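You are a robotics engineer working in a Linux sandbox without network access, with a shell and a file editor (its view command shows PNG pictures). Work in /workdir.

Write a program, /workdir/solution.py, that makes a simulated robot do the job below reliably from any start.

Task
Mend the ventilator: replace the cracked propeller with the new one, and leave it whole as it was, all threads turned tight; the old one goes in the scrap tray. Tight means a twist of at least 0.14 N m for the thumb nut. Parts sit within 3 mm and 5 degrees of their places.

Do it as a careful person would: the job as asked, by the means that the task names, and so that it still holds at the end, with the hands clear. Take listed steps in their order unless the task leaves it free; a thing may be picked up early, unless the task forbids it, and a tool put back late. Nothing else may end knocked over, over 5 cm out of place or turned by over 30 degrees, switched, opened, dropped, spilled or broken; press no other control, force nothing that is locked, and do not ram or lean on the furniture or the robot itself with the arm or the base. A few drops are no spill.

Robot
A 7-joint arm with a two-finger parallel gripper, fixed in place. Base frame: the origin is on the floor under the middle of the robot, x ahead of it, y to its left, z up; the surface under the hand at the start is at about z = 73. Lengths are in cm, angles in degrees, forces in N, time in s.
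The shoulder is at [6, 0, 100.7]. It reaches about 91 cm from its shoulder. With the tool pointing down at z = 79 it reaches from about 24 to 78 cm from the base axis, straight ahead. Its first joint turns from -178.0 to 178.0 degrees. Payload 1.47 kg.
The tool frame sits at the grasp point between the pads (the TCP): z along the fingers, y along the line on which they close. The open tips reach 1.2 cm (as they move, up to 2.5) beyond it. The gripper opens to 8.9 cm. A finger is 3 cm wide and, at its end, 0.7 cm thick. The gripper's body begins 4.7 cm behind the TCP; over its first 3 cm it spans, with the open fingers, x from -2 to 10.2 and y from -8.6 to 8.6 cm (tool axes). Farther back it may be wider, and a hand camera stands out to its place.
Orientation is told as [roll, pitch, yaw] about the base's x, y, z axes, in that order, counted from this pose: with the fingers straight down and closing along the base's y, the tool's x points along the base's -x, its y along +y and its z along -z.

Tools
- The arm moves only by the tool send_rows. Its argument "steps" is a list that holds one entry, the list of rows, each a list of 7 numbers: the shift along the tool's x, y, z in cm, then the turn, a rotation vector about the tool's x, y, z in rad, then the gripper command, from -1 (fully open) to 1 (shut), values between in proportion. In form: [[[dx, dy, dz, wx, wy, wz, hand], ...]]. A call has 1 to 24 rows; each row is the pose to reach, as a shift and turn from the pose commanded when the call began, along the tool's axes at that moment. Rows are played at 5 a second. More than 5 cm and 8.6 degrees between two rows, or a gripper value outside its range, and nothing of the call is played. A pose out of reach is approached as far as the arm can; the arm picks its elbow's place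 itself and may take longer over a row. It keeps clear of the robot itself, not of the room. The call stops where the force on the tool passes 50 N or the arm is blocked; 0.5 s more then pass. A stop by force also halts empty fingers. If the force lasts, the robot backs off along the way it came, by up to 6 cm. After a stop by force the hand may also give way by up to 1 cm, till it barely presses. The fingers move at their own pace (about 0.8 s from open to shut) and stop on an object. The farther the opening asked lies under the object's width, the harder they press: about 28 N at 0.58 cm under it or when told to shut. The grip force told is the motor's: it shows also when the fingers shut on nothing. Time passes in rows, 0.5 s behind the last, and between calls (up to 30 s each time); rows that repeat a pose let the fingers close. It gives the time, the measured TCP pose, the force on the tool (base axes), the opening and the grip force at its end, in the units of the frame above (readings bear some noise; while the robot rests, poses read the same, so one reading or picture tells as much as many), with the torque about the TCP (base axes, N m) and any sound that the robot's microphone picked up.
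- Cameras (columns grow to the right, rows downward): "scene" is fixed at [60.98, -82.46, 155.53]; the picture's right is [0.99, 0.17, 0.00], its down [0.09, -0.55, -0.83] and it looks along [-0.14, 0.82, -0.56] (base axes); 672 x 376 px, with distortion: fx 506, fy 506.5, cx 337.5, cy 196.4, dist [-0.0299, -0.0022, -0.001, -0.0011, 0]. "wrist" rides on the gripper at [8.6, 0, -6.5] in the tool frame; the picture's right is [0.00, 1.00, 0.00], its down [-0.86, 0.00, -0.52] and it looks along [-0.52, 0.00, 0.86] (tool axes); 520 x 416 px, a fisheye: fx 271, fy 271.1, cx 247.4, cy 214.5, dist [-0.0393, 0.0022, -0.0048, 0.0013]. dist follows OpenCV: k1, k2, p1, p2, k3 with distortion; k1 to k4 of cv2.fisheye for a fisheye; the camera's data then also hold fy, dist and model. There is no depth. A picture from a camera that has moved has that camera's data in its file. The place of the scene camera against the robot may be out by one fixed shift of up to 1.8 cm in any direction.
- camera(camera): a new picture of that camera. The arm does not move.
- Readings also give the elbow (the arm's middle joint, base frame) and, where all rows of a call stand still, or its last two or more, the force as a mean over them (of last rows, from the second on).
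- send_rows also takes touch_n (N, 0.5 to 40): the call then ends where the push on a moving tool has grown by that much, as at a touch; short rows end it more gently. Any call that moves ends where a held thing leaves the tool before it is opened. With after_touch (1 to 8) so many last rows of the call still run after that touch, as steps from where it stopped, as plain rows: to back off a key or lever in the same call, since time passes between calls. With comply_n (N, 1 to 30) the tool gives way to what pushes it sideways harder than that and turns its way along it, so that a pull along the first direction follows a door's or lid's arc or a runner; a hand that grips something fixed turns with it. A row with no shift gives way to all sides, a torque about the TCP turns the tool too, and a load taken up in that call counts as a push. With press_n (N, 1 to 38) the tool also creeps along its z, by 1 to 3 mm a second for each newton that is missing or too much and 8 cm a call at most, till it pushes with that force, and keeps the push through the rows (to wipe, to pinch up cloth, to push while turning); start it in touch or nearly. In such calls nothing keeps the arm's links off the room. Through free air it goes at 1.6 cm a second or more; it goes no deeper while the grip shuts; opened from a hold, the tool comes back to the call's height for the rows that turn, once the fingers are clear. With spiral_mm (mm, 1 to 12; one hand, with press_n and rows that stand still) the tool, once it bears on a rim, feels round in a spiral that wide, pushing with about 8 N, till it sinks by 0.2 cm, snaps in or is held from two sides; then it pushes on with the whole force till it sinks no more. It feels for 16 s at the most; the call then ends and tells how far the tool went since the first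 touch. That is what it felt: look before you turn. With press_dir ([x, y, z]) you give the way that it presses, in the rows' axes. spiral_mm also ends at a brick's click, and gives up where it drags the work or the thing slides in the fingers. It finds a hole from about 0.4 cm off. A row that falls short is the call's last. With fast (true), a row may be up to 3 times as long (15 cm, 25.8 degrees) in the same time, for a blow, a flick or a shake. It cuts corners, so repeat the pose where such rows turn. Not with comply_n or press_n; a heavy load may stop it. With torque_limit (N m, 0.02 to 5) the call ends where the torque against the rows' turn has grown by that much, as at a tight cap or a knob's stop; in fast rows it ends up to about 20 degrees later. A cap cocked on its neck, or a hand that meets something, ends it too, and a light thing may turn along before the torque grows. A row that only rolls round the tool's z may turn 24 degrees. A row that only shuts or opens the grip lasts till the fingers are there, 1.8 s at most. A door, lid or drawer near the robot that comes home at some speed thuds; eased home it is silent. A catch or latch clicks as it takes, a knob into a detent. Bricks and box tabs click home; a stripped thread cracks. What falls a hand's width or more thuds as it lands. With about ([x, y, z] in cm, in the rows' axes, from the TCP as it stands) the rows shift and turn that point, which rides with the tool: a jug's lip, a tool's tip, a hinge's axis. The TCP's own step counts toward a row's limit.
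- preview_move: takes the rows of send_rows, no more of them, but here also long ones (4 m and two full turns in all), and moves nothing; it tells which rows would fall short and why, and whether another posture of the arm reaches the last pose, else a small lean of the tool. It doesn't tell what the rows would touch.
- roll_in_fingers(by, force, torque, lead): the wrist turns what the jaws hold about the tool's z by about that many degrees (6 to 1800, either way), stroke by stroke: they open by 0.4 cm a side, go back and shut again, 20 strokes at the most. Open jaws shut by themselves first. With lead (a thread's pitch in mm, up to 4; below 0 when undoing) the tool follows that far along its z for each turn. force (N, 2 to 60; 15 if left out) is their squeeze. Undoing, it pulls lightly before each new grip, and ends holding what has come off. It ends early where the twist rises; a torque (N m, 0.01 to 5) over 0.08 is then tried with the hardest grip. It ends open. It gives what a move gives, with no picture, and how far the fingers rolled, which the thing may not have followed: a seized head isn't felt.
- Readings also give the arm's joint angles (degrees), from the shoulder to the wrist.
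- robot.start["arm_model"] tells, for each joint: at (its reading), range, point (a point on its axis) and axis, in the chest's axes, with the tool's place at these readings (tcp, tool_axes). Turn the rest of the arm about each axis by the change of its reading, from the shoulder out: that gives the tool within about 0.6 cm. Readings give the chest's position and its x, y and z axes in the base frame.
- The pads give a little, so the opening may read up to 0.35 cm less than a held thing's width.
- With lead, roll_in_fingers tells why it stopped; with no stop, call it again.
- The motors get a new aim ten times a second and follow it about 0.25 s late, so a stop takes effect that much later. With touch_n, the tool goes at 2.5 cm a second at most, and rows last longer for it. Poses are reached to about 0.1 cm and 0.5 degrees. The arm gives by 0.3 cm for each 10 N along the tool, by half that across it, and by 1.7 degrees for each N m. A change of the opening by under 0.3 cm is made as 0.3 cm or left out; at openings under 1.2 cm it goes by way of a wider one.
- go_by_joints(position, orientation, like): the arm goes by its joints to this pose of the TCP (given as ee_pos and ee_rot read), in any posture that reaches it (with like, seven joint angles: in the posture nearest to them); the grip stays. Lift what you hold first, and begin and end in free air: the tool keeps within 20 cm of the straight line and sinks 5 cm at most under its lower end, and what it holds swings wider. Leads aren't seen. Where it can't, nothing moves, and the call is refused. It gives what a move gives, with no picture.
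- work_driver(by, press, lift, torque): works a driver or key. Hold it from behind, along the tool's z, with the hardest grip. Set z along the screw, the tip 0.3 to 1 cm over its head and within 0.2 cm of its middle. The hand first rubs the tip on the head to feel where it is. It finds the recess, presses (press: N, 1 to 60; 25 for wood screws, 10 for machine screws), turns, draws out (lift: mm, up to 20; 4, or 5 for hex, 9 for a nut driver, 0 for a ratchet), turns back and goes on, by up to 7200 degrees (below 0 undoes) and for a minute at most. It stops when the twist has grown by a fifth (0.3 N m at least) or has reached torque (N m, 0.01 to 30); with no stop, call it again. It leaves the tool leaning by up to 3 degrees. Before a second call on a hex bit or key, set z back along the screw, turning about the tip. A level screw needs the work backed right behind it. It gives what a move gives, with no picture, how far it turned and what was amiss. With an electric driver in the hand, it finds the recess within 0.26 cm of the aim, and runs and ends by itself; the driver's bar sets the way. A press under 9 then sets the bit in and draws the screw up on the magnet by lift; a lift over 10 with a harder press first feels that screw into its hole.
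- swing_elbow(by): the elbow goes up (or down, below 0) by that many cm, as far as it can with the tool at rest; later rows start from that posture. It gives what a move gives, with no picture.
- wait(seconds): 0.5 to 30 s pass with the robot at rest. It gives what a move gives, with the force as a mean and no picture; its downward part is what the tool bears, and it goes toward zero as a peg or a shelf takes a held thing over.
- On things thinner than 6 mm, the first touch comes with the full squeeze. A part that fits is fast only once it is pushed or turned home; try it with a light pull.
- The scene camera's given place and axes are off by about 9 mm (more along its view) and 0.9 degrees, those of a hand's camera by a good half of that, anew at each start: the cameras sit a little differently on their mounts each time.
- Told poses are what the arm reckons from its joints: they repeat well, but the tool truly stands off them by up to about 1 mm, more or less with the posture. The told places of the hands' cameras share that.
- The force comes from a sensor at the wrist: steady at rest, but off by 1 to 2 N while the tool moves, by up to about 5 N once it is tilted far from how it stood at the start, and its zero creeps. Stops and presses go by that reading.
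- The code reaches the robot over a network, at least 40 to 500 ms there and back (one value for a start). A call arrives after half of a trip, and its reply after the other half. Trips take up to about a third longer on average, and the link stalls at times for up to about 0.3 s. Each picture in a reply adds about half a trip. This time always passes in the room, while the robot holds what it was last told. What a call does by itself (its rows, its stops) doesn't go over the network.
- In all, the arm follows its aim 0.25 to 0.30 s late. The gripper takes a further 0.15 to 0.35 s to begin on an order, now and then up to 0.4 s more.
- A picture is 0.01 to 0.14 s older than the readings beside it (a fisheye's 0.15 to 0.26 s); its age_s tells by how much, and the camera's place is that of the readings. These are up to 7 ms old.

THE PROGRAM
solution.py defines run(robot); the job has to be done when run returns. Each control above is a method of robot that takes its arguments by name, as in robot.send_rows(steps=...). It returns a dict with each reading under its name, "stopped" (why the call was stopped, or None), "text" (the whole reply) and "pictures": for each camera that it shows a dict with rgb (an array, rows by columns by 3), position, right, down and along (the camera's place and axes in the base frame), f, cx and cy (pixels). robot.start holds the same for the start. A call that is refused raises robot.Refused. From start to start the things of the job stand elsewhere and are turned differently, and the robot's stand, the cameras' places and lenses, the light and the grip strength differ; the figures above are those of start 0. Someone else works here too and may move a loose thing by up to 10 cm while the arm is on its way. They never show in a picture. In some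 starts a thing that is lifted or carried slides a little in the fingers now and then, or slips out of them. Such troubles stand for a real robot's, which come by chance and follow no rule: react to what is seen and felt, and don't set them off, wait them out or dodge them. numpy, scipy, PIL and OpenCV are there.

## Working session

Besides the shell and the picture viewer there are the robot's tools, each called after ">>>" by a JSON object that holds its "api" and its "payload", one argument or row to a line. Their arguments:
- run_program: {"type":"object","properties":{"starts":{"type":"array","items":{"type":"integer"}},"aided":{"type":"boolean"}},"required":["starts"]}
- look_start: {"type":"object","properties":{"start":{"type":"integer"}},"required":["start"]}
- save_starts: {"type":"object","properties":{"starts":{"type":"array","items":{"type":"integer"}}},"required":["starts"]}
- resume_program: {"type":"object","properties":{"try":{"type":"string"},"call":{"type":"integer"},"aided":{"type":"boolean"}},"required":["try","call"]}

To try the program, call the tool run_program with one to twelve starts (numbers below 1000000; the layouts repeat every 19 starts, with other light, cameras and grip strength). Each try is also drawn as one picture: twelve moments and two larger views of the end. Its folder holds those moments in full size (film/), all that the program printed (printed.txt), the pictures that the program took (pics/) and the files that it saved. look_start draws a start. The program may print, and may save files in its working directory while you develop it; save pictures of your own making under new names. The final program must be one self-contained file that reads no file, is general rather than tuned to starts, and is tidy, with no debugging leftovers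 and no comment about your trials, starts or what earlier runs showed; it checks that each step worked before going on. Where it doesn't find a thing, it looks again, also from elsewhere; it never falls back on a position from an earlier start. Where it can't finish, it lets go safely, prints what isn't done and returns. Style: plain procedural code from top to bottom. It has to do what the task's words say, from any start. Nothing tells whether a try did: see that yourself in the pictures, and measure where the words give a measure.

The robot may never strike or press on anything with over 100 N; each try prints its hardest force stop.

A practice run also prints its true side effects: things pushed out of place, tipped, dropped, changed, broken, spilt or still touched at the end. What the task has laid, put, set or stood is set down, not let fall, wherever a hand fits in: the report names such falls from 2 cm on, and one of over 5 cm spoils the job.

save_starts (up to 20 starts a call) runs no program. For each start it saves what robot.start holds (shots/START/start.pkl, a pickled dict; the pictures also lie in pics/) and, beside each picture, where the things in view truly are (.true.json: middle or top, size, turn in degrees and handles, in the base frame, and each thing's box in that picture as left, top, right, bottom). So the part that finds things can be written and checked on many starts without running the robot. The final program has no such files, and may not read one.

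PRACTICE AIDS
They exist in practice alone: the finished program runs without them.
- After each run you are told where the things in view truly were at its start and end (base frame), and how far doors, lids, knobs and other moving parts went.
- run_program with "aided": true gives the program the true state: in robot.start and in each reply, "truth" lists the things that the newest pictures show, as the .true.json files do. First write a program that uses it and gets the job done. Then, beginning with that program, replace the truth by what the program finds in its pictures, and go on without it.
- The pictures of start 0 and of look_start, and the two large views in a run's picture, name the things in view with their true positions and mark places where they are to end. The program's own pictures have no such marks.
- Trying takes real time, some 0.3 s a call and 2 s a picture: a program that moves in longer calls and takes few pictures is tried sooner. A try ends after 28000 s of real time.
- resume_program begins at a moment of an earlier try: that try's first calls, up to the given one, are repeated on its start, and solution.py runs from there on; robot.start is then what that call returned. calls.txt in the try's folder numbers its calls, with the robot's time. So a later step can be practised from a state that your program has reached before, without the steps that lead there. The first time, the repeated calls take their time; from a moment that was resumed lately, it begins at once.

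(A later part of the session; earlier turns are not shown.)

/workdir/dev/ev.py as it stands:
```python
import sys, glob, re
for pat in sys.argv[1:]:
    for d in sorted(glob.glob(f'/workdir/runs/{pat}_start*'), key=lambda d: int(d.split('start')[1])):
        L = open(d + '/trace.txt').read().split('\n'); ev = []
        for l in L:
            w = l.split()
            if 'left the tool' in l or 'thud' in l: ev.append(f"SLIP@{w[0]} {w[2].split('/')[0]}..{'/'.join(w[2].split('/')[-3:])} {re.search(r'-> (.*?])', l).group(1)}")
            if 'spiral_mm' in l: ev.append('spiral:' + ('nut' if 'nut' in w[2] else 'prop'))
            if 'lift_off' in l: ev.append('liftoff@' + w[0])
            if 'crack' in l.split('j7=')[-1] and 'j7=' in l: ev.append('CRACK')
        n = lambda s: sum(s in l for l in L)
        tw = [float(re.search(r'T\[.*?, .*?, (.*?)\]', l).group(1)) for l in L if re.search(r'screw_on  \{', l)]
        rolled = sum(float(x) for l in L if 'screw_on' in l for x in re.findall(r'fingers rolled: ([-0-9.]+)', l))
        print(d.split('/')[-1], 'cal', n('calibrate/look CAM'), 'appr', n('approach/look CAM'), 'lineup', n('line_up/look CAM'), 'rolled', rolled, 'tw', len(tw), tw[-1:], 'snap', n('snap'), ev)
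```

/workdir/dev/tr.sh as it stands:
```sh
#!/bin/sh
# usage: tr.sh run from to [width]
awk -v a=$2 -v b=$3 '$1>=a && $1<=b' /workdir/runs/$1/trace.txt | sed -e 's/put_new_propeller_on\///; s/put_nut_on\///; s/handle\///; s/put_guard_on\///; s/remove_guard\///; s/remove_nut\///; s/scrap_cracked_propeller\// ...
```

View /workdir/pics/a.png

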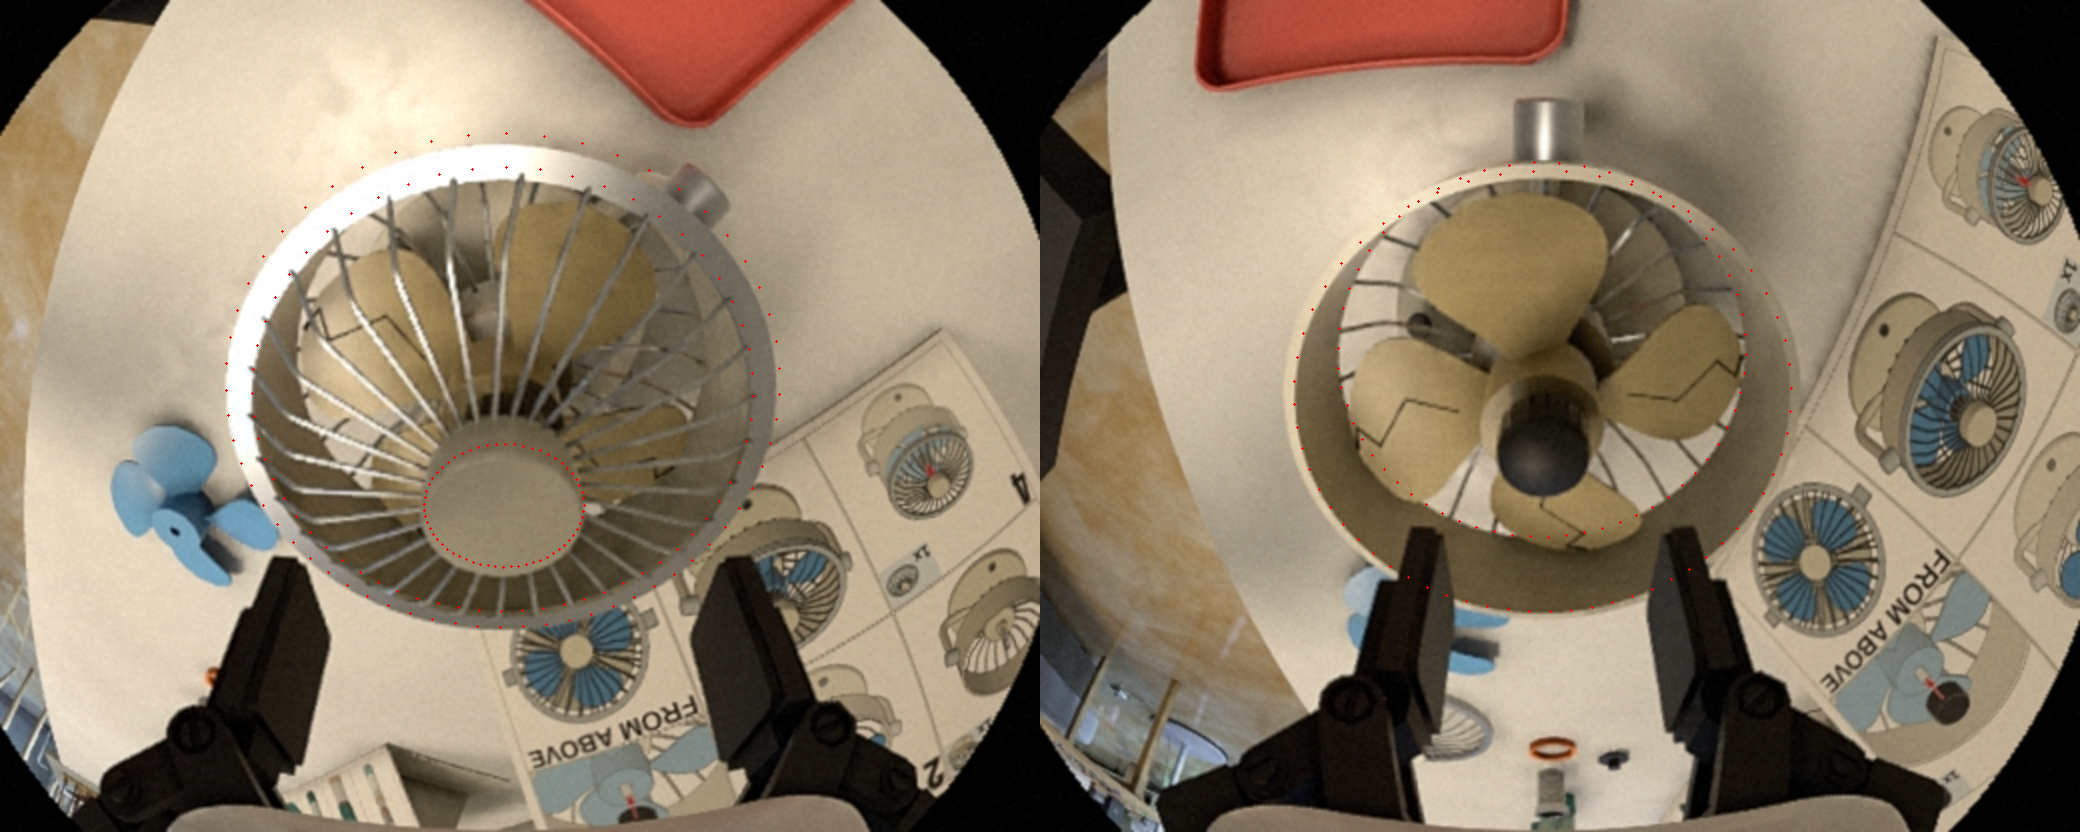

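```bash
cd /workdir; grep '^#' runs/034_start72/trace.txt; sh dev/tr.sh 034_start72 195 300 230 | grep -v "look wait" | sed -e 's/new \[[^;]*;//; s/wire \[[^;]*;//; s/cracked.*//; s/ventilator \[[^;]*;//' | head -90
```

```text
# remove_guard after call 44
# remove_nut after call 67
# scrap_cracked_propeller after call 93
# put_new_propeller_on after call 130
# put_nut_on after call 201
195 t573.2 fit_propeller/let_go/set_fingers/stay  {'n': 1, 'd': [0.0, 0.0, 0.0]} -> [43.69, 35.91, 86.08] [1.4, 2.0, -85.6] F[0.5, -0.5, 0.01] T[0.06, 0.09, 0.03] g5.59 e127 j7=-64.8 
196 t575.1 step/fit_propeller/let_go/move  {'n': 4, 'd': [0.09, 0.06, -2.5]} -> [43.66, 35.87, 88.57] [0.3, 2.2, -85.6] F[0.1, -0.7, -0.1] T[0.12, -0.01, 0.01] g5.59 e127 j7=-63.7 
197 t577.0 fit_propeller/let_go/rise/move  {'n': 4, 'd': [0.21, 0.03, -5.43]} -> [43.68, 35.85, 94.03] [-0.1, -0.1, -85.7] F[0.4, -0.8, -0.5] T[0.13, 0.04, 0.01] g5.59 e128 j7=-59.0 
199 step/fit_propeller/locate_housing/search/look CAM   thumb [38.0, 12.9, 74.0] -42.0 0;  
201 step/fit_propeller/locate/search/look CAM   thumb [38.0, 12.9, 74.0] -42.0 0;  
202 t583.6 take/approach/set_fingers/stay  {'n': 1, 'd': [0.0, 0.0, 0.0]} -> [43.69, 35.86, 94.01] [-0.1, -0.2, -85.7] F[0.56, -0.65, -0.37] T[0.11, 0.07, 0.01] g4.79 e128 j7=-59.1 
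203 t586.0 take/approach/travel/move  {'n': 7, 'd': [-22.57, -7.25, 0.1]} -> [38.18, 12.85, 94.02] [0.2, 0.1, -39.9] F[0.6, -0.6, -0.2] T[0.11, 0.07, 0.02] g4.79 e127 j7=-95.7 
205 take/approach/locate/search/look CAM   thumb [38.0, 12.9, 74.0] -42.0 0;  
206 t590.1 take/approach/travel/move  {'n': 2, 'd': [0.09, -0.25, 0.02]} -> [37.96, 12.76, 94.02] [0.1, 0.0, -40.0] F[0.8, -0.4, -0.2] T[0.07, 0.1, 0.02] g4.79 e127 j7=-95.4 
207 t595.9 step/take/approach/move  {'touch_n': 8, 'n': 23, 'd': [-0.03, -0.06, 11.0]} -> [37.88, 12.63, 82.98] [-0.2, 0.1, -39.9] F[0.2, -0.5, -0.2] T[0.09, 0.01, 0.02] g4.79 e129 j7=-98.7 
208 t597.3 step/take/approach/move  {'touch_n': 8, 'n': 2, 'd': [-0.0, 0.11, 0.03]} -> [38.02, 12.76, 83.01] [-0.2, 0.1, -39.9] F[0.3, -1.0, -0.3] T[0.17, 0.02, 0.01] g4.79 e129 j7=-98.8 
210 step/take/approach/look CAM   thumb [38.0, 12.9, 74.0] -42.0 0;  
211 t602.9 step/take/approach/move  {'touch_n': 8, 'n': 10, 'd': [-0.03, -0.03, 4.25]} -> [37.95, 12.67, 78.68] [-0.2, 0.1, -39.9] F[0.5, -0.7, 0.0] T[0.13, 0.06, 0.01] g4.79 e130 j7=-107.3 
213 step/take/approach/look CAM   thumb [38.0, 12.9, 74.0] -42.0 0;  
214 t607.6 step/take/approach/move  {'touch_n': 3, 'n': 7, 'd': [-0.02, 0.06, 2.74]} -> [38.07, 12.72, 75.98] [0.1, -0.1, -40.3] F[0.3, -0.6, -0.2] T[0.11, 0.02, 0.02] g4.79 e129 j7=-133.5 
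216 step/take/approach/look CAM   thumb [38.0, 12.9, 74.0] -42.0 0;  
217 t611.9 take/squeeze/set_fingers/stay  {'n': 1, 'd': [0.0, 0.0, 0.0]} -> [38.06, 12.73, 75.99] [0.1, 0.0, -40.3] F[0.44, -0.76, 0.11] T[0.11, 0.05, 0.01] g3.0 e129 j7=-133.4 
218 t613.7 step/take/move  {'touch_n': 6, 'n': 4, 'd': [0.0, 0.0, -1.46]} -> [38.02, 12.72, 77.4] [0.1, -0.1, -40.3] F[0.5, -0.7, -0.2] T[0.13, 0.06, 0.02] g3.0 e130 j7=-121.3 
219 t616.5 step/take/rise/move  {'n': 8, 'd': [-0.03, 0.03, -16.6]} -> [37.98, 12.71, 94.06] [0.0, -0.1, -40.3] F[0.5, -0.6, -0.3] T[0.12, 0.06, 0.01] g3.0 e127 j7=-94.1 
220 t619.6 fit_nut/slide_on_shaft/line_up/travel/move  {'n': 10, 'd': [10.86, 21.62, 0.04]} -> [43.69, 36.21, 93.92] [0.1, 0.1, 14.1] F[0.4, -1.0, -0.5] T[0.16, 0.04, 0.02] g3.0 e127 j7=-163.9 
222 step/fit_nut/slide_on_shaft/line_up/look CAM   thumb [43.6, 36.2, 92.1] 13.0 0;  
223 t624.1 fit_nut/slide_on_shaft/line_up/move  {'n': 4, 'd': [0.12, 0.01, 3.39]} -> [43.56, 36.18, 90.56] [0.2, 0.1, 14.0] F[0.3, -0.6, -0.1] T[0.09, 0.04, 0.03] g3.0 e127 j7=-166.1 
225 step/fit_nut/slide_on_shaft/line_up/look CAM   thumb [43.4, 36.1, 88.7] 13.0 1;  
226 t629.3 fit_nut/slide_on_shaft/lower_on/move  {'touch_n': 2.5, 'n': 10, 'd': [-0.07, 0.04, 2.13]} -> [43.63, 36.3, 89.19] [0.2, 0.1, 13.6] F[0.4, -0.9, 0.6] T[0.12, 0.06, 0.02] g3.0 e126 j7=-166.3 stopped in row 8: TOUCH
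227 t632.0 step/fit_nut/slide_on_shaft/stay  {'press_n': 5, 'comply_n': 2, 'n': 8, 'd': [0.0, 0.0, 0.0]} -> [43.65, 36.3, 89.19] [0.3, 0.0, 13.6] F[-0.76, -1.31, 4.64] T[0.08, 0.09, 0.02] g3.0 e126 j7=-166.3 
228 t634.8 fit_nut/slide_on_shaft/ease_off/stay  {'press_n': 1, 'comply_n': 2, 'n': 8, 'd': [0.0, 0.0, 0.0]} -> [43.61, 36.22, 89.18] [0.2, 0.0, 13.6] F[0.21, -0.56, 1.78] T[0.06, 0.02, 0.01] g3.0 e126 j7=-166.2 
229 t636.5 step/fit_nut/set_fingers/stay  {'n': 1, 'd': [0.0, 0.0, 0.0]} -> [43.61, 36.21, 89.08] [0.2, 0.0, 13.6] F[0.32, -0.56, 0.72] T[0.11, 0.04, 0.02] g4.41 e126 j7=-166.2 
230 t638.2 fit_nut/screw_on/roll/move  {'n': 3, 'd': [-0.07, -0.0, 0.38]} -> [43.69, 36.24, 88.75] [0.2, 0.0, 13.6] F[0.5, -0.8, 0.0] T[0.12, 0.06, 0.02] g4.41 e126 j7=-166.5 
231 t683.4 step/fit_nut/screw_on/roll roll_in_fingers {'by': 720, 'force': 25, 'lead': 1.25, 'torque': 0.25} -> [43.76, 35.91, 88.9] [0.1, -0.1, -166.7] F[0.28, -0.57, -0.2] T[0.09, 0.06, 0.01] g4.52 e128 j7=25.4 fingers rolled: 7
232 t685.0 fit_nut/screw_on/roll/move  {'n': 3, 'd': [-0.01, -0.32, 0.45]} -> [43.66, 36.2, 88.44] [0.1, -0.1, -166.7] F[0.3, -0.5, -0.2] T[0.08, 0.03, 0.02] g4.52 e127 j7=25.6 
233 t739.4 step/fit_nut/screw_on/roll roll_in_fingers {'by': 720, 'force': 25, 'lead': 1.25, 'torque': 0.25} -> [43.73, 35.97, 88.37] [-0.2, 0.3, -167.3] F[0.66, -1.12, -0.17] T[0.17, 0.05, 0.02] g4.48 e128 j7=26.0 fingers rolled:
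234 t741.0 fit_nut/screw_on/roll/move  {'n': 3, 'd': [0.01, -0.26, 0.17]} -> [43.68, 36.2, 88.16] [0.2, -0.3, -167.3] F[0.5, -1.0, -0.1] T[0.16, 0.05, 0.01] g4.48 e127 j7=26.1 
235 t795.7 step/fit_nut/screw_on/roll roll_in_fingers {'by': 720, 'force': 25, 'lead': 1.25, 'torque': 0.25} -> [43.67, 36.02, 88.17] [0.7, 0.2, -167.6] F[0.59, -0.99, -0.46] T[0.14, 0.09, 0.01] g4.48 e127 j7=27.1 fingers rolled: 
236 t797.4 fit_nut/screw_on/roll/move  {'n': 3, 'd': [0.05, -0.2, 0.22]} -> [43.67, 36.26, 87.94] [0.1, -0.2, -167.6] F[0.5, -1.3, -0.5] T[0.2, 0.05, 0.01] g4.48 e127 j7=26.5 
237 t851.4 step/fit_nut/screw_on/roll roll_in_fingers {'by': 720, 'force': 25, 'lead': 1.25, 'torque': 0.25} -> [43.72, 35.98, 87.98] [0.0, -0.1, -168.2] F[0.46, -1.01, -0.51] T[0.18, 0.06, 0.02] g4.45 e127 j7=26.6 fingers rolled:
238 t852.8 fit_nut/screw_on/roll/move  {'n': 2, 'd': [0.01, -0.25, 0.03]} -> [43.65, 36.2, 87.99] [0.0, -0.1, -168.2] F[0.3, -1.0, -0.5] T[0.15, 0.04, 0.03] g4.45 e127 j7=26.9 
239 t907.7 step/fit_nut/screw_on/roll roll_in_fingers {'by': 720, 'force': 25, 'lead': 1.25, 'torque': 0.25} -> [43.72, 35.96, 87.92] [-0.4, 0.5, -169.0] F[0.49, -1.17, -0.33] T[0.19, 0.05, 0.02] g4.45 e127 j7=27.0 fingers rolled:
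240 t909.3 fit_nut/screw_on/roll/move  {'n': 2, 'd': [0.01, -0.27, -0.03]} -> [43.69, 36.25, 88.03] [0.0, -0.1, -169.0] F[0.2, -1.4, -0.5] T[0.22, 0.02, 0.02] g4.45 e127 j7=27.1 
241 t964.0 step/fit_nut/screw_on/roll roll_in_fingers {'by': 720, 'force': 25, 'lead': 1.25, 'torque': 0.25} -> [43.83, 35.9, 88.02] [-0.4, -0.3, -169.3] F[0.56, -1.12, -0.43] T[0.22, 0.04, 0.03] g4.45 e127 j7=26.6 fingers rolled:
242 t965.7 fit_nut/screw_on/roll/move  {'n': 3, 'd': [-0.09, -0.35, 0.07]} -> [43.61, 36.2, 87.9] [-0.3, 0.2, -169.4] F[0.6, -1.0, -0.7] T[0.16, 0.06, 0.03] g4.45 e127 j7=27.4 
243 t1019.9 step/fit_nut/screw_on/roll roll_in_fingers {'by': 720, 'force': 25, 'lead': 1.25, 'torque': 0.25} -> [43.65, 35.91, 87.93] [-0.3, 0.4, -170.0] F[0.68, -1.23, -0.59] T[0.19, 0.04, 0.03] g4.37 e128 j7=27.7 fingers rolled
244 t1021.6 fit_nut/let_go/set_fingers/stay  {'n': 1, 'd': [0.0, 0.0, 0.0]} -> [43.65, 35.91, 87.93] [-0.3, 0.4, -170.0] F[0.7, -1.24, -0.57] T[0.22, 0.03, 0.03] g4.75 e128 j7=27.7 
245 t1023.4 step/fit_nut/let_go/move  {'n': 4, 'd': [0.02, -0.01, -2.5]} -> [43.64, 35.97, 90.42] [0.2, 0.4, -170.0] F[0.5, -1.5, -0.9] T[0.23, 0.03, 0.03] g4.75 e128 j7=29.1 
246 t1025.1 fit_nut/let_go/rise/move  {'n': 3, 'd': [0.02, 0.01, -3.58]} -> [43.7, 35.95, 93.96] [0.0, 0.0, -170.0] F[0.5, -1.3, -0.5] T[0.21, 0.04, 0.03] g4.75 e128 j7=29.6 
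248 step/fit_nut/locate_housing/search/look CAM   thumb [43.9, 35.9, 86.0] 47.0 0;  
250 step/fit_nut/locate/search/look CAM   thumb [43.9, 35.9, 86.0] 47.0 0;  
251 t1031.2 take/approach/set_fingers/stay  {'n': 1, 'd': [0.0, 0.0, 0.0]} -> [43.7, 35.95, 93.94] [0.0, 0.0, -170.0] F[0.59, -1.34, -0.76] T[0.25, 0.03, 0.02] g4.75 e128 j7=29.6 
252 t1035.8 take/approach/travel/move  {'n': 17, 'd': [-0.02, 0.02, -0.06]} -> [43.68, 35.87, 94.0] [0.1, 0.1, -44.8] F[0.8, -1.4, -0.5] T[0.23, 0.08, 0.02] g4.75 e128 j7=-93.2 
254 take/approach/locate_housing/search/look CAM   thumb [43.9, 35.9, 86.0] 47.0 0;  
256 take/approach/locate/search/look CAM   thumb [43.9, 35.9, 86.0] 47.0 0;  
257 t1042.1 take/approach/travel/move  {'n': 2, 'd': [0.33, 0.01, -0.01]} -> [43.46, 36.19, 94.12] [0.1, 0.1, -44.9] F[0.6, -1.3, -0.8] T[0.21, 0.05, 0.03] g4.75 e128 j7=-92.7 
258 t1044.9 step/take/approach/move  {'touch_n': 8, 'n': 8, 'd': [-0.06, -0.07, 3.37]} -> [43.43, 36.05, 90.68] [0.1, 0.1, -44.9] F[0.7, -1.5, -0.8] T[0.25, 0.08, 0.03] g4.75 e128 j7=-93.0 
259 t1047.4 step/take/approach/move  {'touch_n': 3, 'n': 7, 'd': [0.02, 0.05, 2.73]} -> [43.45, 36.12, 88.0] [-0.3, -0.2, -44.9] F[1.0, -1.4, -0.5] T[0.24, 0.12, 0.03] g4.75 e128 j7=-93.7 
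260 t1048.9 take/unscrew/roll/move  {'n': 2, 'd': [-0.01, -0.01, 0.05]} -> [43.44, 36.09, 87.91] [0.1, 0.1, -45.4] F[1.0, -1.5, -0.6] T[0.24, 0.12, 0.03] g4.75 e128 j7=-93.6 
261 t1114.0 step/take/unscrew/roll roll_in_fingers {'by': -720, 'force': 25, 'lead': -1.25, 'torque': 0.45} -> [43.71, 35.97, 88.51] [0.0, 0.5, -44.6] F[0.92, -1.5, -0.95] T[0.25, 0.07, 0.03] g4.48 e128 j7=-88.2 fingers rolled: -7
262 t1115.7 take/unscrew/roll/move  {'n': 3, 'd': [0.28, -0.08, 0.31]} -> [43.44, 36.09, 88.16] [0.0, -0.2, -44.7] F[1.0, -1.5, -0.7] T[0.24, 0.11, 0.04] g4.48 e128 j7=-87.0 
263 t1135.4 step/take/unscrew/roll roll_in_fingers {'by': -720, 'force': 25, 'lead': -1.25, 'torque': 0.45} -> [43.7, 35.98, 88.85] [0.3, -0.1, 25.2] F[0.7, -1.5, -1.2] T[0.24, 0.08, 0.04] g3.0 e128 j7=-154.5 fingers rolled: -250.
264 t1136.6 take/squeeze/set_fingers/stay  {'n': 1, 'd': [0.0, 0.0, 0.0]} -> [43.69, 35.97, 88.83] [0.3, -0.1, 25.2] F[0.93, -1.4, -1.19] T[0.22, 0.12, 0.04] g3.0 e128 j7=-154.5 
265 t1138.3 step/take/move  {'touch_n': 6, 'n': 3, 'd': [-0.0, 0.0, -0.62]} -> [43.69, 35.99, 89.37] [-0.1, 0.0, 25.2] F[0.9, -1.3, -1.2] T[0.21, 0.1, 0.04] g3.0 e128 j7=-154.3 
266 t1140.0 step/take/rise/move  {'n': 3, 'd': [0.0, -0.01, -4.63]} -> [43.69, 35.99, 94.04] [-0.1, 0.1, 25.2] F[0.8, -1.5, -0.9] T[0.25, 0.08, 0.03] g3.0 e128 j7=-156.0 
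267 t1141.7 fit_nut/slide_on_shaft/line_up/travel/move  {'n': 3, 'd': [0.17, 0.21, 0.04]} -> [43.44, 36.09, 94.0] [0.1, -0.1, 14.4] F[1.2, -1.5, -1.1] T[0.25, 0.13, 0.03] g3.0 e128 j7=-145.4 
269 step/fit_nut/slide_on_shaft/line_up/look CAM   thumb [43.6, 36.1, 92.6] -76.0 0;  
270 t1145.8 fit_nut/slide_on_shaft/line_up/move  {'n': 4, 'd': [0.34, 0.02, 3.84]} -> [43.14, 36.0, 90.17] [0.1, -0.1, 13.9] F[0.7, -1.8, -0.9] T[0.29, 0.08, 0.05] g3.0 e128 j7=-143.6 
272 step/fit_nut/slide_on_shaft/line_up/look CAM   thumb [43.3, 36.0, 88.7] -77.0 0;  
273 t1151.0 fit_nut/slide_on_shaft/lower_on/move  {'touch_n': 2.5, 'n': 10, 'd': [0.03, 0.04, 2.16]} -> [43.12, 36.04, 88.8] [0.1, -0.1, 13.9] F[0.8, -1.7, -0.5] T[0.26, 0.11, 0.03] g3.0 e128 j7=-142.9 stopped in row 8: TOUCH
274 t1153.7 step/fit_nut/slide_on_shaft/stay  {'press_n': 5, 'comply_n': 2, 'n': 8, 'd': [0.0, 0.0, 0.0]} -> [43.16, 36.08, 88.8] [0.2, -0.4, 13.9] F[0.16, -2.26, 4.39] T[0.24, 0.09, 0.04] g3.0 e128 j7=-142.8 
275 t1156.4 fit_nut/slide_on_shaft/ease_off/stay  {'press_n': 1, 'comply_n': 2, 'n': 8, 'd': [0.0, 0.0, 0.0]} -> [43.09, 36.01, 88.8] [0.1, -0.2, 13.9] F[1.24, -1.11, 2.07] T[0.24, 0.1, 0.04] g3.0 e128 j7=-142.9 
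276 t1158.1 step/fit_nut/set_fingers/stay  {'n': 1, 'd': [0.0, 0.0, 0.0]} -> [43.07, 36.01, 88.69] [0.3, 0.3, 13.9] F[0.87, -1.42, 0.3] T[0.24, 0.1, 0.04] g4.41 e128 j7=-143.2 
277 t1159.7 fit_nut/screw_on/roll/move  {'n': 3, 'd': [-0.39, 0.01, -0.01]} -> [43.43, 36.11, 88.77] [-0.3, 0.0, 13.9] F[0.8, -1.7, -0.8] T[0.27, 0.09, 0.04] g4.41 e128 j7=-142.5 
278 t1162.9 step/fit_nut/screw_on/roll roll_in_fingers {'by': 720, 'force': 25, 'lead': 1.25, 'torque': 0.25} -> [43.43, 36.11, 88.77] [-0.3, 0.0, 13.9] F[0.89, -1.56, -0.81] T[0.27, 0.09, 0.04] g0.0 e128 j7=-142.5 fingers rolled:
279 t1164.4 fit_nut/screw_on/roll/move  {'n': 2, 'd': [-0.02, -0.0, 0.07]} -> [43.43, 36.08, 88.66] [0.1, -0.2, 13.9] F[0.9, -1.8, -0.4] T[0.26, 0.14, 0.05] g0.0 e128 j7=-142.9 
280 t1167.1 step/fit_nut/screw_on/roll roll_in_fingers {'by': 720, 'force': 25, 'lead': 1.25, 'torque': 0.25} -> [43.45, 36.08, 88.66] [0.1, -0.2, 13.9] F[0.94, -1.72, -0.62] T[0.27, 0.11, 0.05] g0.0 e128 j7=-142.9 fingers rolled:
281 t1168.6 fit_nut/screw_on/roll/move  {'n': 2, 'd': [-0.01, 0.03, -0.04]} -> [43.43, 36.21, 88.78] [0.1, -0.2, 13.9] F[1.1, -1.8, -0.8] T[0.29, 0.13, 0.06] g0.0 e127 j7=-142.8 
282 t1170.1 fit_nut/screw_on/roll/move  {'n': 2, 'd': [0.0, -0.1, 0.08]} -> [43.5, 36.07, 88.66] [-0.2, 0.4, 13.9] F[1.1, -1.3, -1.0] T[0.23, 0.15, 0.04] g0.0 e127 j7=-142.8 
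283 t1172.8 step/fit_nut/screw_on/roll roll_in_fingers {'by': 720, 'force': 25, 'lead': 1.25, 'torque': 0.25} -> [43.5, 36.07, 88.66] [-0.2, 0.4, 13.9] F[1.07, -1.54, -0.94] T[0.25, 0.11, 0.04] g0.0 e127 j7=-142.8 fingers rolled: 
284 t1174.3 fit_nut/screw_on/roll/move  {'n': 2, 'd': [0.04, 0.05, -0.04]} -> [43.47, 36.05, 88.65] [0.1, -0.2, 13.9] F[1.2, -1.6, -0.7] T[0.25, 0.17, 0.04] g0.0 e128 j7=-142.9 
285 t1176.8 step/fit_nut/screw_on/roll roll_in_fingers {'by': 720, 'force': 25, 'lead': 1.25, 'torque': 0.25} -> [43.49, 36.06, 88.65] [0.1, -0.2, 13.9] F[1.13, -1.45, -0.95] T[0.23, 0.13, 0.04] g0.0 e128 j7=-142.9 fingers rolled:
286 t1178.3 fit_nut/screw_on/roll/move  {'n': 2, 'd': [0.03, 0.06, -0.05]} -> [43.39, 36.17, 88.76] [0.1, -0.2, 13.9] F[1.1, -1.5, -1.0] T[0.24, 0.14, 0.05] g0.0 e128 j7=-142.8 
287 t1179.8 fit_nut/screw_on/roll/move  {'n': 2, 'd': [-0.04, -0.07, 0.06]} -> [43.49, 36.09, 88.65] [-0.2, 0.4, 13.9] F[1.2, -1.8, -0.7] T[0.28, 0.14, 0.04] g0.0 e127 j7=-142.8 
288 t1182.3 step/fit_nut/screw_on/roll roll_in_fingers {'by': 720, 'force': 25, 'lead': 1.25, 'torque': 0.25} -> [43.47, 36.09, 88.65] [-0.2, 0.4, 13.9] F[1.27, -1.59, -0.39] T[0.27, 0.11, 0.05] g0.0 e127 j7=-142.8 fingers rolled:
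289 t1183.8 fit_nut/screw_on/roll/move  {'n': 2, 'd': [0.01, 0.02, -0.05]} -> [43.47, 36.08, 88.76] [0.1, -0.2, 13.9] F[1.3, -1.3, -1.1] T[0.2, 0.18, 0.05] g0.0 e128 j7=-142.9 
290 t1186.3 step/fit_nut/screw_on/roll roll_in_fingers {'by': 720, 'force': 25, 'lead': 1.25, 'torque': 0.25} -> [43.48, 36.09, 88.77] [0.1, -0.2, 13.9] F[1.06, -1.52, -0.86] T[0.23, 0.1, 0.04] g0.0 e128 j7=-142.9 fingers rolled: 
291 t1187.8 fit_nut/screw_on/roll/move  {'n': 2, 'd': [0.02, 0.03, 0.07]} -> [43.34, 36.11, 88.65] [0.1, -0.2, 13.9] F[1.0, -1.7, -0.6] T[0.26, 0.12, 0.04] g0.0 e128 j7=-142.9 
292 t1189.3 fit_nut/screw_on/roll/move  {'n': 2, 'd': [-0.11, -0.03, -0.05]} -> [43.55, 36.12, 88.72] [-0.2, 0.4, 13.9] F[1.0, -1.8, -0.6] T[0.28, 0.11, 0.04] g0.0 e127 j7=-142.8 
293 t1190.9 fit_nut/screw_on/roll/move  {'n': 2, 'd': [0.1, 0.01, 0.02]} -> [43.42, 36.08, 88.67] [0.1, -0.1, 13.9] F[1.1, -1.5, -0.9] T[0.24, 0.13, 0.04] g0.0 e128 j7=-142.9 
294 t1193.5 step/fit_nut/screw_on/roll roll_in_fingers {'by': 720, 'force': 25, 'lead': 1.25, 'torque': 0.25} -> [43.43, 36.09, 88.68] [0.1, -0.2, 13.9] F[1.19, -1.53, -0.89] T[0.24, 0.19, 0.04] g0.0 e128 j7=-142.9 fingers rolled:
295 t1195.3 fit_nut/let_go/set_fingers/stay  {'n': 1, 'd': [0.0, 0.0, 0.0]} -> [43.41, 36.12, 88.7] [0.1, -0.2, 13.9] F[1.16, -1.51, -0.82] T[0.26, 0.12, 0.04] g4.75 e128 j7=-142.9 
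296 t1197.2 step/fit_nut/let_go/move  {'n': 4, 'd': [-0.01, 0.0, -2.5]} -> [43.44, 36.12, 91.18] [0.1, -0.2, 13.9] F[1.0, -1.5, -1.0] T[0.25, 0.12, 0.04] g4.75 e128 j7=-143.9 
297 t1199.0 fit_nut/let_go/rise/move  {'n': 3, 'd': [-0.01, 0.0, -2.82]} -> [43.4, 36.08, 94.03] [0.1, -0.2, 13.9] F[1.1, -1.4, -1.0] T[0.23, 0.14, 0.05] g4.75 e128 j7=-144.8 
299 step/fit_nut/locate_housing/search/look CAM   thumb [40.9, 39.7, 80.0] 34.0 170;  
```

```bash
cd /workdir; python3 dev/ev.py 023 024 034 | cut -c1-200
```

```text
023_start44 cal 10 appr 9 lineup 6 rolled 2162.0 tw 2 [0.22] snap 1 []
023_start45 cal 10 appr 9 lineup 6 rolled 2162.0 tw 3 [0.21] snap 1 []
023_start46 cal 20 appr 12 lineup 6 rolled 2161.0 tw 2 [0.24] snap 1 []
023_start47 cal 10 appr 9 lineup 6 rolled 2161.0 tw 1 [0.25] snap 1 []
023_start48 cal 10 appr 9 lineup 6 rolled 2161.0 tw 1 [0.21] snap 1 []
023_start49 cal 10 appr 9 lineup 6 rolled 2161.0 tw 4 [0.21] snap 1 ['spiral:prop', 'spiral:nut']
023_start50 cal 10 appr 9 lineup 6 rolled 2114.0 tw 1 [0.24] snap 1 []
023_start51 cal 10 appr 9 lineup 7 rolled 2161.0 tw 1 [0.21] snap 1 []
023_start52 cal 10 appr 9 lineup 6 rolled 2120.0 tw 2 [0.24] snap 1 []
023_start53 cal 10 appr 7 lineup 2 rolled 0 tw 0 [] snap 0 ['SLIP@188 handle..line_up/travel/move [42.53, 30.75, 94.1]']
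023_start54 cal 10 appr 9 lineup 6 rolled 2161.0 tw 2 [0.35] snap 1 []
023_start55 cal 10 appr 17 lineup 6 rolled 2161.0 tw 2 [0.26] snap 1 []
024_start56 cal 10 appr 9 lineup 7 rolled 2161.0 tw 1 [0.23] snap 1 []
024_start57 cal 10 appr 9 lineup 6 rolled 2161.0 tw 2 [0.33] snap 1 []
024_start58 cal 10 appr 14 lineup 6 rolled 2161.0 tw 1 [0.25] snap 1 []
024_start59 cal 10 appr 9 lineup 6 rolled 2120.0 tw 7 [0.22] snap 1 []
024_start60 cal 10 appr 9 lineup 6 rolled 2161.0 tw 1 [0.23] snap 1 []
024_start61 cal 10 appr 9 lineup 6 rolled 2160.0 tw 2 [0.23] snap 1 ['SLIP@113 step..take/rise/move [47.66, 36.71, 93.98]']
034_start62 cal 10 appr 9 lineup 6 rolled 2161.0 tw 3 [0.33] snap 1 []
034_start63 cal 10 appr 9 lineup 6 rolled 2170.0 tw 9 [0.42] snap 1 []
034_start64 cal 10 appr 0 lineup 0 rolled 0 tw 0 [] snap 0 []
034_start65 cal 10 appr 9 lineup 6 rolled 2161.0 tw 2 [0.31] snap 1 []
034_start66 cal 10 appr 9 lineup 6 rolled 2161.0 tw 2 [0.21] snap 1 []
034_start67 cal 10 appr 9 lineup 6 rolled 2161.0 tw 2 [0.4] snap 1 []
034_start68 cal 10 appr 9 lineup 6 rolled 2161.0 tw 3 [0.23] snap 1 []
034_start69 cal 10 appr 11 lineup 6 rolled 2113.0 tw 2 [0.25] snap 1 []
034_start70 cal 10 appr 11 lineup 7 rolled 2161.0 tw 11 [0.22] snap 1 []
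034_start71 cal 10 appr 9 lineup 6 rolled 2161.0 tw 2 [0.22] snap 1 ['spiral:prop']
034_start72 cal 10 appr 6 lineup 10 rolled 5040.0 tw 0 [] snap 0 ['spiral:prop', 'liftoff@164', 'liftoff@181', 'spiral:prop']
034_start73 cal 10 appr 9 lineup 6 rolled 2160.0 tw 1 [0.24] snap 1 []
```

```bash
cd /workdir; sh dev/tr.sh 034_start72 150 264 420 | grep -E "CAM|roll_in" | sed -e 's/wire \[[^;]*;//; s/cracked.*//; s/.*fingers rolled/rolled/' | cut -c1-220;  sh dev/tr.sh 034_start72 155 195 200 | grep -v "look wait" | grep -v CAM
```

```text
150 step/fit_propeller/slide_on_shaft/line_up/look CAM ventilator [43.9, 35.9, 79.6] -46.0 0; new [43.5, 36.0, 91.3] -143.0 0; thumb [38.0, 12.9, 74.0] -42.0 0;  
155 step/fit_propeller/slide_on_shaft/line_up/look CAM ventilator [43.9, 35.9, 79.6] -46.0 0; new [43.5, 36.2, 89.2] -143.0 1; thumb [38.0, 12.9, 74.0] -42.0 0;  
168 step/fit_propeller/slide_on_shaft/line_up/look CAM ventilator [43.9, 35.9, 79.6] -46.0 0; new [43.5, 36.0, 91.3] -143.0 1; thumb [38.0, 12.9, 74.0] -42.0 0;  
173 step/fit_propeller/slide_on_shaft/line_up/look CAM ventilator [43.9, 35.9, 79.6] -46.0 0; new [43.5, 36.1, 89.2] -144.0 1; thumb [38.0, 12.9, 74.0] -42.0 0;  
185 step/fit_propeller/slide_on_shaft/line_up/look CAM ventilator [43.9, 35.9, 79.6] -46.0 0; new [43.5, 36.0, 91.3] -143.0 1; thumb [38.0, 12.9, 74.0] -42.0 0;  
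189 step/fit_propeller/slide_on_shaft/line_up/look CAM ventilator [43.9, 35.9, 79.6] -46.0 0; new [43.6, 36.3, 89.2] -143.0 1; thumb [38.0, 12.9, 74.0] -42.0 0;  
199 step/fit_propeller/locate_housing/search/look CAM ventilator [43.9, 35.9, 79.6] -46.0 0; new [43.9, 35.9, 83.4] -145.0 0; thumb [38.0, 12.9, 74.0] -42.0 0;  
201 step/fit_propeller/locate/search/look CAM ventilator [43.9, 35.9, 79.6] -46.0 0; new [43.9, 35.9, 83.4] -145.0 0; thumb [38.0, 12.9, 74.0] -42.0 0;  
205 take/approach/locate/search/look CAM ventilator [43.9, 35.9, 79.6] -46.0 0; new [43.9, 35.9, 83.4] -145.0 0; thumb [38.0, 12.9, 74.0] -42.0 0;  
210 step/take/approach/look CAM ventilator [43.9, 35.9, 79.6] -46.0 0; new [43.9, 35.9, 83.4] -145.0 0; thumb [38.0, 12.9, 74.0] -42.0 0;  
213 step/take/approach/look CAM ventilator [43.9, 35.9, 79.6] -46.0 0; new [43.9, 35.9, 83.4] -145.0 0; thumb [38.0, 12.9, 74.0] -42.0 0;  
216 step/take/approach/look CAM ventilator [43.9, 35.9, 79.6] -46.0 0; new [43.9, 35.9, 83.4] -145.0 0; thumb [38.0, 12.9, 74.0] -42.0 0;  
222 step/fit_nut/slide_on_shaft/line_up/look CAM ventilator [43.9, 35.9, 79.6] -46.0 0; new [43.9, 35.9, 83.4] -145.0 0; thumb [43.6, 36.2, 92.1] 13.0 0;  
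225 step/fit_nut/slide_on_shaft/line_up/look CAM ventilator [43.9, 35.9, 79.6] -46.0 0; new [43.9, 35.9, 83.4] -145.0 0; thumb [43.4, 36.1, 88.7] 13.0 1;  
rolled: 720.0 | strokes: 4
rolled: 720.0 | strokes: 6
rolled: 720.0 | strokes: 6
rolled: 720.0 | strokes: 6
rolled: 720.0 | strokes: 6
rolled: 720.0 | strokes: 6
rolled: 720.0 | strokes: 6
248 step/fit_nut/locate_housing/search/look CAM ventilator [43.9, 36.0, 79.6] -46.0 0; new [43.9, 35.9, 83.4] 164.0 0; thumb [43.9, 35.9, 86.0] 47.0 0;  
250 step/fit_nut/locate/search/look CAM ventilator [43.9, 36.0, 79.6] -46.0 0; new [43.9, 35.9, 83.4] 164.0 0; thumb [43.9, 35.9, 86.0] 47.0 0;  
254 take/approach/locate_housing/search/look CAM ventilator [43.9, 36.0, 79.6] -46.0 0; new [43.9, 35.9, 83.4] 164.0 0; thumb [43.9, 35.9, 86.0] 47.0 0;  
256 take/approach/locate/search/look CAM ventilator [43.9, 36.0, 79.6] -46.0 0; new [43.9, 35.9, 83.4] 164.0 0; thumb [43.9, 35.9, 86.0] 47.0 0;  
rolled: -720.0 | strokes: 5
rolled: -250.0 | strokes: 2 | stopped: it has come off its thread and is still held
156 t476.2 fit_propeller/slide_on_shaft/lower_on/move  {'touch_n': 2.5, 'n': 23, 'd': [0.1, 0.02, 5.5]} -> [43.47, 36.25, 90.61] [-0.5, -0.3, -86.0] F[0.2, -0.3, 0.1] T[0.02, 0.02, 0.01] g4.1 e127 j7=
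157 t479.1 step/fit_propeller/slide_on_shaft/stay  {'press_n': 5, 'comply_n': 2, 'n': 8, 'd': [0.0, 0.0, 0.0]} -> [43.49, 36.28, 90.61] [-0.2, -0.3, -86.1] F[-0.95, -1.06, 4.29] T[-0.01, -0.02, 0.0] g
158 t487.0 step/fit_propeller/slide_on_shaft/stay  {'press_n': 7, 'spiral_mm': 4, 'n': 5, 'd': [0.0, 0.0, 0.0]} -> [43.78, 35.94, 86.06] [-0.1, 1.0, -85.9] F[0.19, -0.89, 3.07] T[0.02, 0.02, 0.01] g4.
159 t489.6 step/fit_propeller/slide_on_shaft/stay  {'press_n': 5, 'comply_n': 2, 'n': 8, 'd': [0.0, 0.0, 0.0]} -> [43.79, 35.95, 86.06] [0.1, 1.0, -85.9] F[-0.55, -1.18, 3.86] T[0.0, 0.0, 0.02] g4.07 
160 t492.3 step/fit_propeller/slide_on_shaft/stay  {'press_n': 5, 'comply_n': 2, 'n': 8, 'd': [0.0, 0.0, 0.0]} -> [43.79, 35.95, 86.06] [0.1, 1.0, -85.9] F[0.31, -1.04, 4.27] T[0.01, 0.04, 0.02] g4.07
161 t495.1 step/fit_propeller/slide_on_shaft/stay  {'press_n': 5, 'comply_n': 2, 'n': 8, 'd': [0.0, 0.0, 0.0]} -> [43.78, 35.95, 86.06] [0.1, 1.0, -85.9] F[0.22, -1.09, 4.41] T[0.0, -0.02, 0.01] g4.07
162 t497.8 step/fit_propeller/slide_on_shaft/stay  {'press_n': 5, 'comply_n': 2, 'n': 8, 'd': [0.0, 0.0, 0.0]} -> [43.78, 35.95, 86.06] [0.1, 1.0, -85.9] F[0.08, -1.22, 4.69] T[0.0, -0.01, 0.02] g4.07
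163 t500.7 step/fit_propeller/slide_on_shaft/stay  {'press_n': 5, 'comply_n': 2, 'n': 8, 'd': [0.0, 0.0, 0.0]} -> [43.78, 35.95, 86.06] [0.1, 1.1, -85.8] F[-0.06, -0.98, 4.38] T[0.01, 0.0, 0.02] g4.07
164 t504.4 fit_propeller/slide_on_shaft/lift_off/move  {'n': 13, 'd': [0.11, 0.01, -5.87]} -> [43.68, 35.94, 91.63] [-0.1, 0.0, -85.8] F[0.3, 0.0, -0.8] T[0.0, 0.03, 0.01] g4.07 e128 j7=-61.5 
165 t505.8 fit_propeller/slide_on_shaft/line_up/travel/rise/move  {'n': 2, 'd': [0.0, -0.0, -2.37]} -> [43.76, 35.89, 94.06] [-0.1, 0.0, -85.8] F[0.2, -0.3, -0.7] T[0.06, 0.01, 0.01] g4.07 e128 j7=-60
166 t507.3 fit_propeller/slide_on_shaft/line_up/travel/move  {'n': 2, 'd': [0.1, -0.35, 0.06]} -> [43.39, 35.98, 94.03] [-0.1, 0.0, -85.8] F[0.2, -0.5, -0.7] T[0.08, 0.0, 0.01] g4.07 e128 j7=-59.6 
169 t511.7 fit_propeller/slide_on_shaft/line_up/move  {'n': 3, 'd': [0.25, -0.0, 2.13]} -> [43.42, 36.25, 91.79] [-0.1, 0.0, -86.3] F[0.3, -0.2, -0.7] T[0.05, 0.01, 0.0] g4.07 e128 j7=-60.9 
170 t513.3 fit_propeller/slide_on_shaft/line_up/move  {'n': 2, 'd': [-0.03, -0.03, -0.11]} -> [43.29, 36.23, 91.95] [0.4, 0.0, -85.8] F[0.2, -0.4, -0.4] T[0.07, 0.02, 0.02] g4.07 e128 j7=-60.7 
171 t514.8 fit_propeller/slide_on_shaft/line_up/move  {'n': 2, 'd': [-0.02, 0.1, 0.05]} -> [43.46, 36.23, 91.92] [-0.2, 0.0, -86.3] F[0.1, -0.4, -0.6] T[0.07, -0.01, 0.01] g4.07 e128 j7=-60.9 
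174 t520.2 fit_propeller/slide_on_shaft/lower_on/move  {'touch_n': 2.5, 'n': 24, 'd': [0.05, -0.03, 5.5]} -> [43.51, 36.15, 90.55] [-0.1, -0.1, -86.3] F[1.1, -1.2, 0.3] T[0.02, -0.06, 0.01] g4.07 e127
175 t523.0 step/fit_propeller/slide_on_shaft/stay  {'press_n': 5, 'comply_n': 2, 'n': 8, 'd': [0.0, 0.0, 0.0]} -> [43.58, 36.18, 90.44] [0.2, 0.0, -86.3] F[2.04, -1.62, 3.64] T[0.0, -0.09, 0.01] g4.07
176 t525.6 step/fit_propeller/slide_on_shaft/stay  {'press_n': 5, 'comply_n': 2, 'n': 8, 'd': [0.0, 0.0, 0.0]} -> [43.62, 36.14, 90.4] [0.1, 0.0, -86.3] F[1.85, -1.87, 4.11] T[-0.01, -0.07, 0.01] g4.0
177 t528.3 step/fit_propeller/slide_on_shaft/stay  {'press_n': 5, 'comply_n': 2, 'n': 8, 'd': [0.0, 0.0, 0.0]} -> [43.66, 36.09, 90.35] [0.1, 0.0, -86.3] F[1.55, -2.11, 4.38] T[-0.01, -0.02, 0.01] g4.
178 t531.1 step/fit_propeller/slide_on_shaft/stay  {'press_n': 5, 'comply_n': 2, 'n': 8, 'd': [0.0, 0.0, 0.0]} -> [43.68, 36.01, 89.97] [0.0, -0.1, -86.3] F[2.08, -1.63, 2.81] T[0.04, -0.11, 0.01] g4.
179 t533.8 step/fit_propeller/slide_on_shaft/stay  {'press_n': 5, 'comply_n': 2, 'n': 8, 'd': [0.0, 0.0, 0.0]} -> [43.7, 35.99, 88.55] [0.0, 0.0, -86.3] F[2.35, -0.74, -0.21] T[0.03, -0.05, 0.01] g4.0
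180 t536.5 step/fit_propeller/slide_on_shaft/stay  {'press_n': 5, 'comply_n': 2, 'n': 8, 'd': [0.0, 0.0, 0.0]} -> [43.7, 35.98, 86.92] [-0.2, 0.0, -86.2] F[1.62, -1.21, -0.24] T[0.07, 0.04, 0.01] g4.0
181 t540.0 fit_propeller/slide_on_shaft/lift_off/move  {'n': 11, 'd': [-0.0, -0.02, -4.98]} -> [43.71, 36.06, 91.88] [-0.1, 0.0, -86.3] F[0.2, -0.4, -0.9] T[0.08, 0.02, 0.01] g4.07 e127 j7=-60.6 
182 t541.5 fit_propeller/slide_on_shaft/line_up/travel/rise/move  {'n': 2, 'd': [-0.0, -0.0, -2.12]} -> [43.71, 36.02, 94.06] [-0.1, 0.0, -86.2] F[0.4, -0.3, -0.8] T[0.07, 0.04, 0.0] g4.07 e128 j7=-59
183 t543.0 fit_propeller/slide_on_shaft/line_up/travel/move  {'n': 2, 'd': [-0.04, -0.31, 0.06]} -> [43.37, 36.0, 93.98] [0.4, 0.0, -85.8] F[0.5, -0.6, -0.9] T[0.12, 0.05, 0.0] g4.07 e128 j7=-58.9 
186 t547.5 fit_propeller/slide_on_shaft/line_up/move  {'n': 3, 'd': [0.29, 0.05, 2.07]} -> [43.37, 36.22, 91.88] [-0.2, -0.1, -86.2] F[0.4, -0.6, -0.6] T[0.1, 0.05, 0.02] g4.07 e128 j7=-59.7 
187 t549.0 fit_propeller/slide_on_shaft/line_up/move  {'n': 2, 'd': [0.08, 0.05, -0.03]} -> [43.46, 36.35, 91.9] [-0.2, -0.1, -85.7] F[0.2, -0.3, -0.8] T[0.08, 0.0, 0.01] g4.07 e128 j7=-60.3 
190 t554.5 fit_propeller/slide_on_shaft/lower_on/move  {'touch_n': 2.5, 'n': 23, 'd': [-0.02, -0.03, 5.5]} -> [43.43, 36.41, 90.58] [-0.2, -0.1, -85.7] F[0.0, -0.8, 0.1] T[0.1, -0.01, 0.01] g4.07 e127
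191 t557.2 step/fit_propeller/slide_on_shaft/stay  {'press_n': 5, 'comply_n': 2, 'n': 8, 'd': [0.0, 0.0, 0.0]} -> [43.48, 36.39, 90.58] [-0.2, -0.1, -85.7] F[-0.75, -1.3, 4.18] T[0.06, 0.08, 0.0] g4.0
192 t566.0 step/fit_propeller/slide_on_shaft/stay  {'press_n': 7, 'spiral_mm': 4, 'n': 5, 'd': [0.0, 0.0, 0.0]} -> [43.71, 35.92, 86.08] [1.4, 2.0, -85.5] F[0.18, -1.42, 3.13] T[0.11, 0.06, 0.03] g4.0
193 t568.8 step/fit_propeller/slide_on_shaft/stay  {'press_n': 5, 'comply_n': 2, 'n': 8, 'd': [0.0, 0.0, 0.0]} -> [43.74, 35.92, 86.08] [1.3, 2.1, -85.6] F[-1.24, -1.96, 4.31] T[0.07, 0.2, 0.04] g4.07
194 t571.5 fit_propeller/slide_on_shaft/ease_off/stay  {'press_n': 1, 'comply_n': 2, 'n': 8, 'd': [0.0, 0.0, 0.0]} -> [43.68, 35.91, 86.08] [1.4, 2.0, -85.6] F[0.55, -0.57, 0.8] T[0.1, 0.07, 0.03] g4.
195 t573.2 fit_propeller/let_go/set_fingers/stay  {'n': 1, 'd': [0.0, 0.0, 0.0]} -> [43.69, 35.91, 86.08] [1.4, 2.0, -85.6] F[0.5, -0.5, 0.01] T[0.06, 0.09, 0.03] g5.59 e127 j7=-64.8 
```

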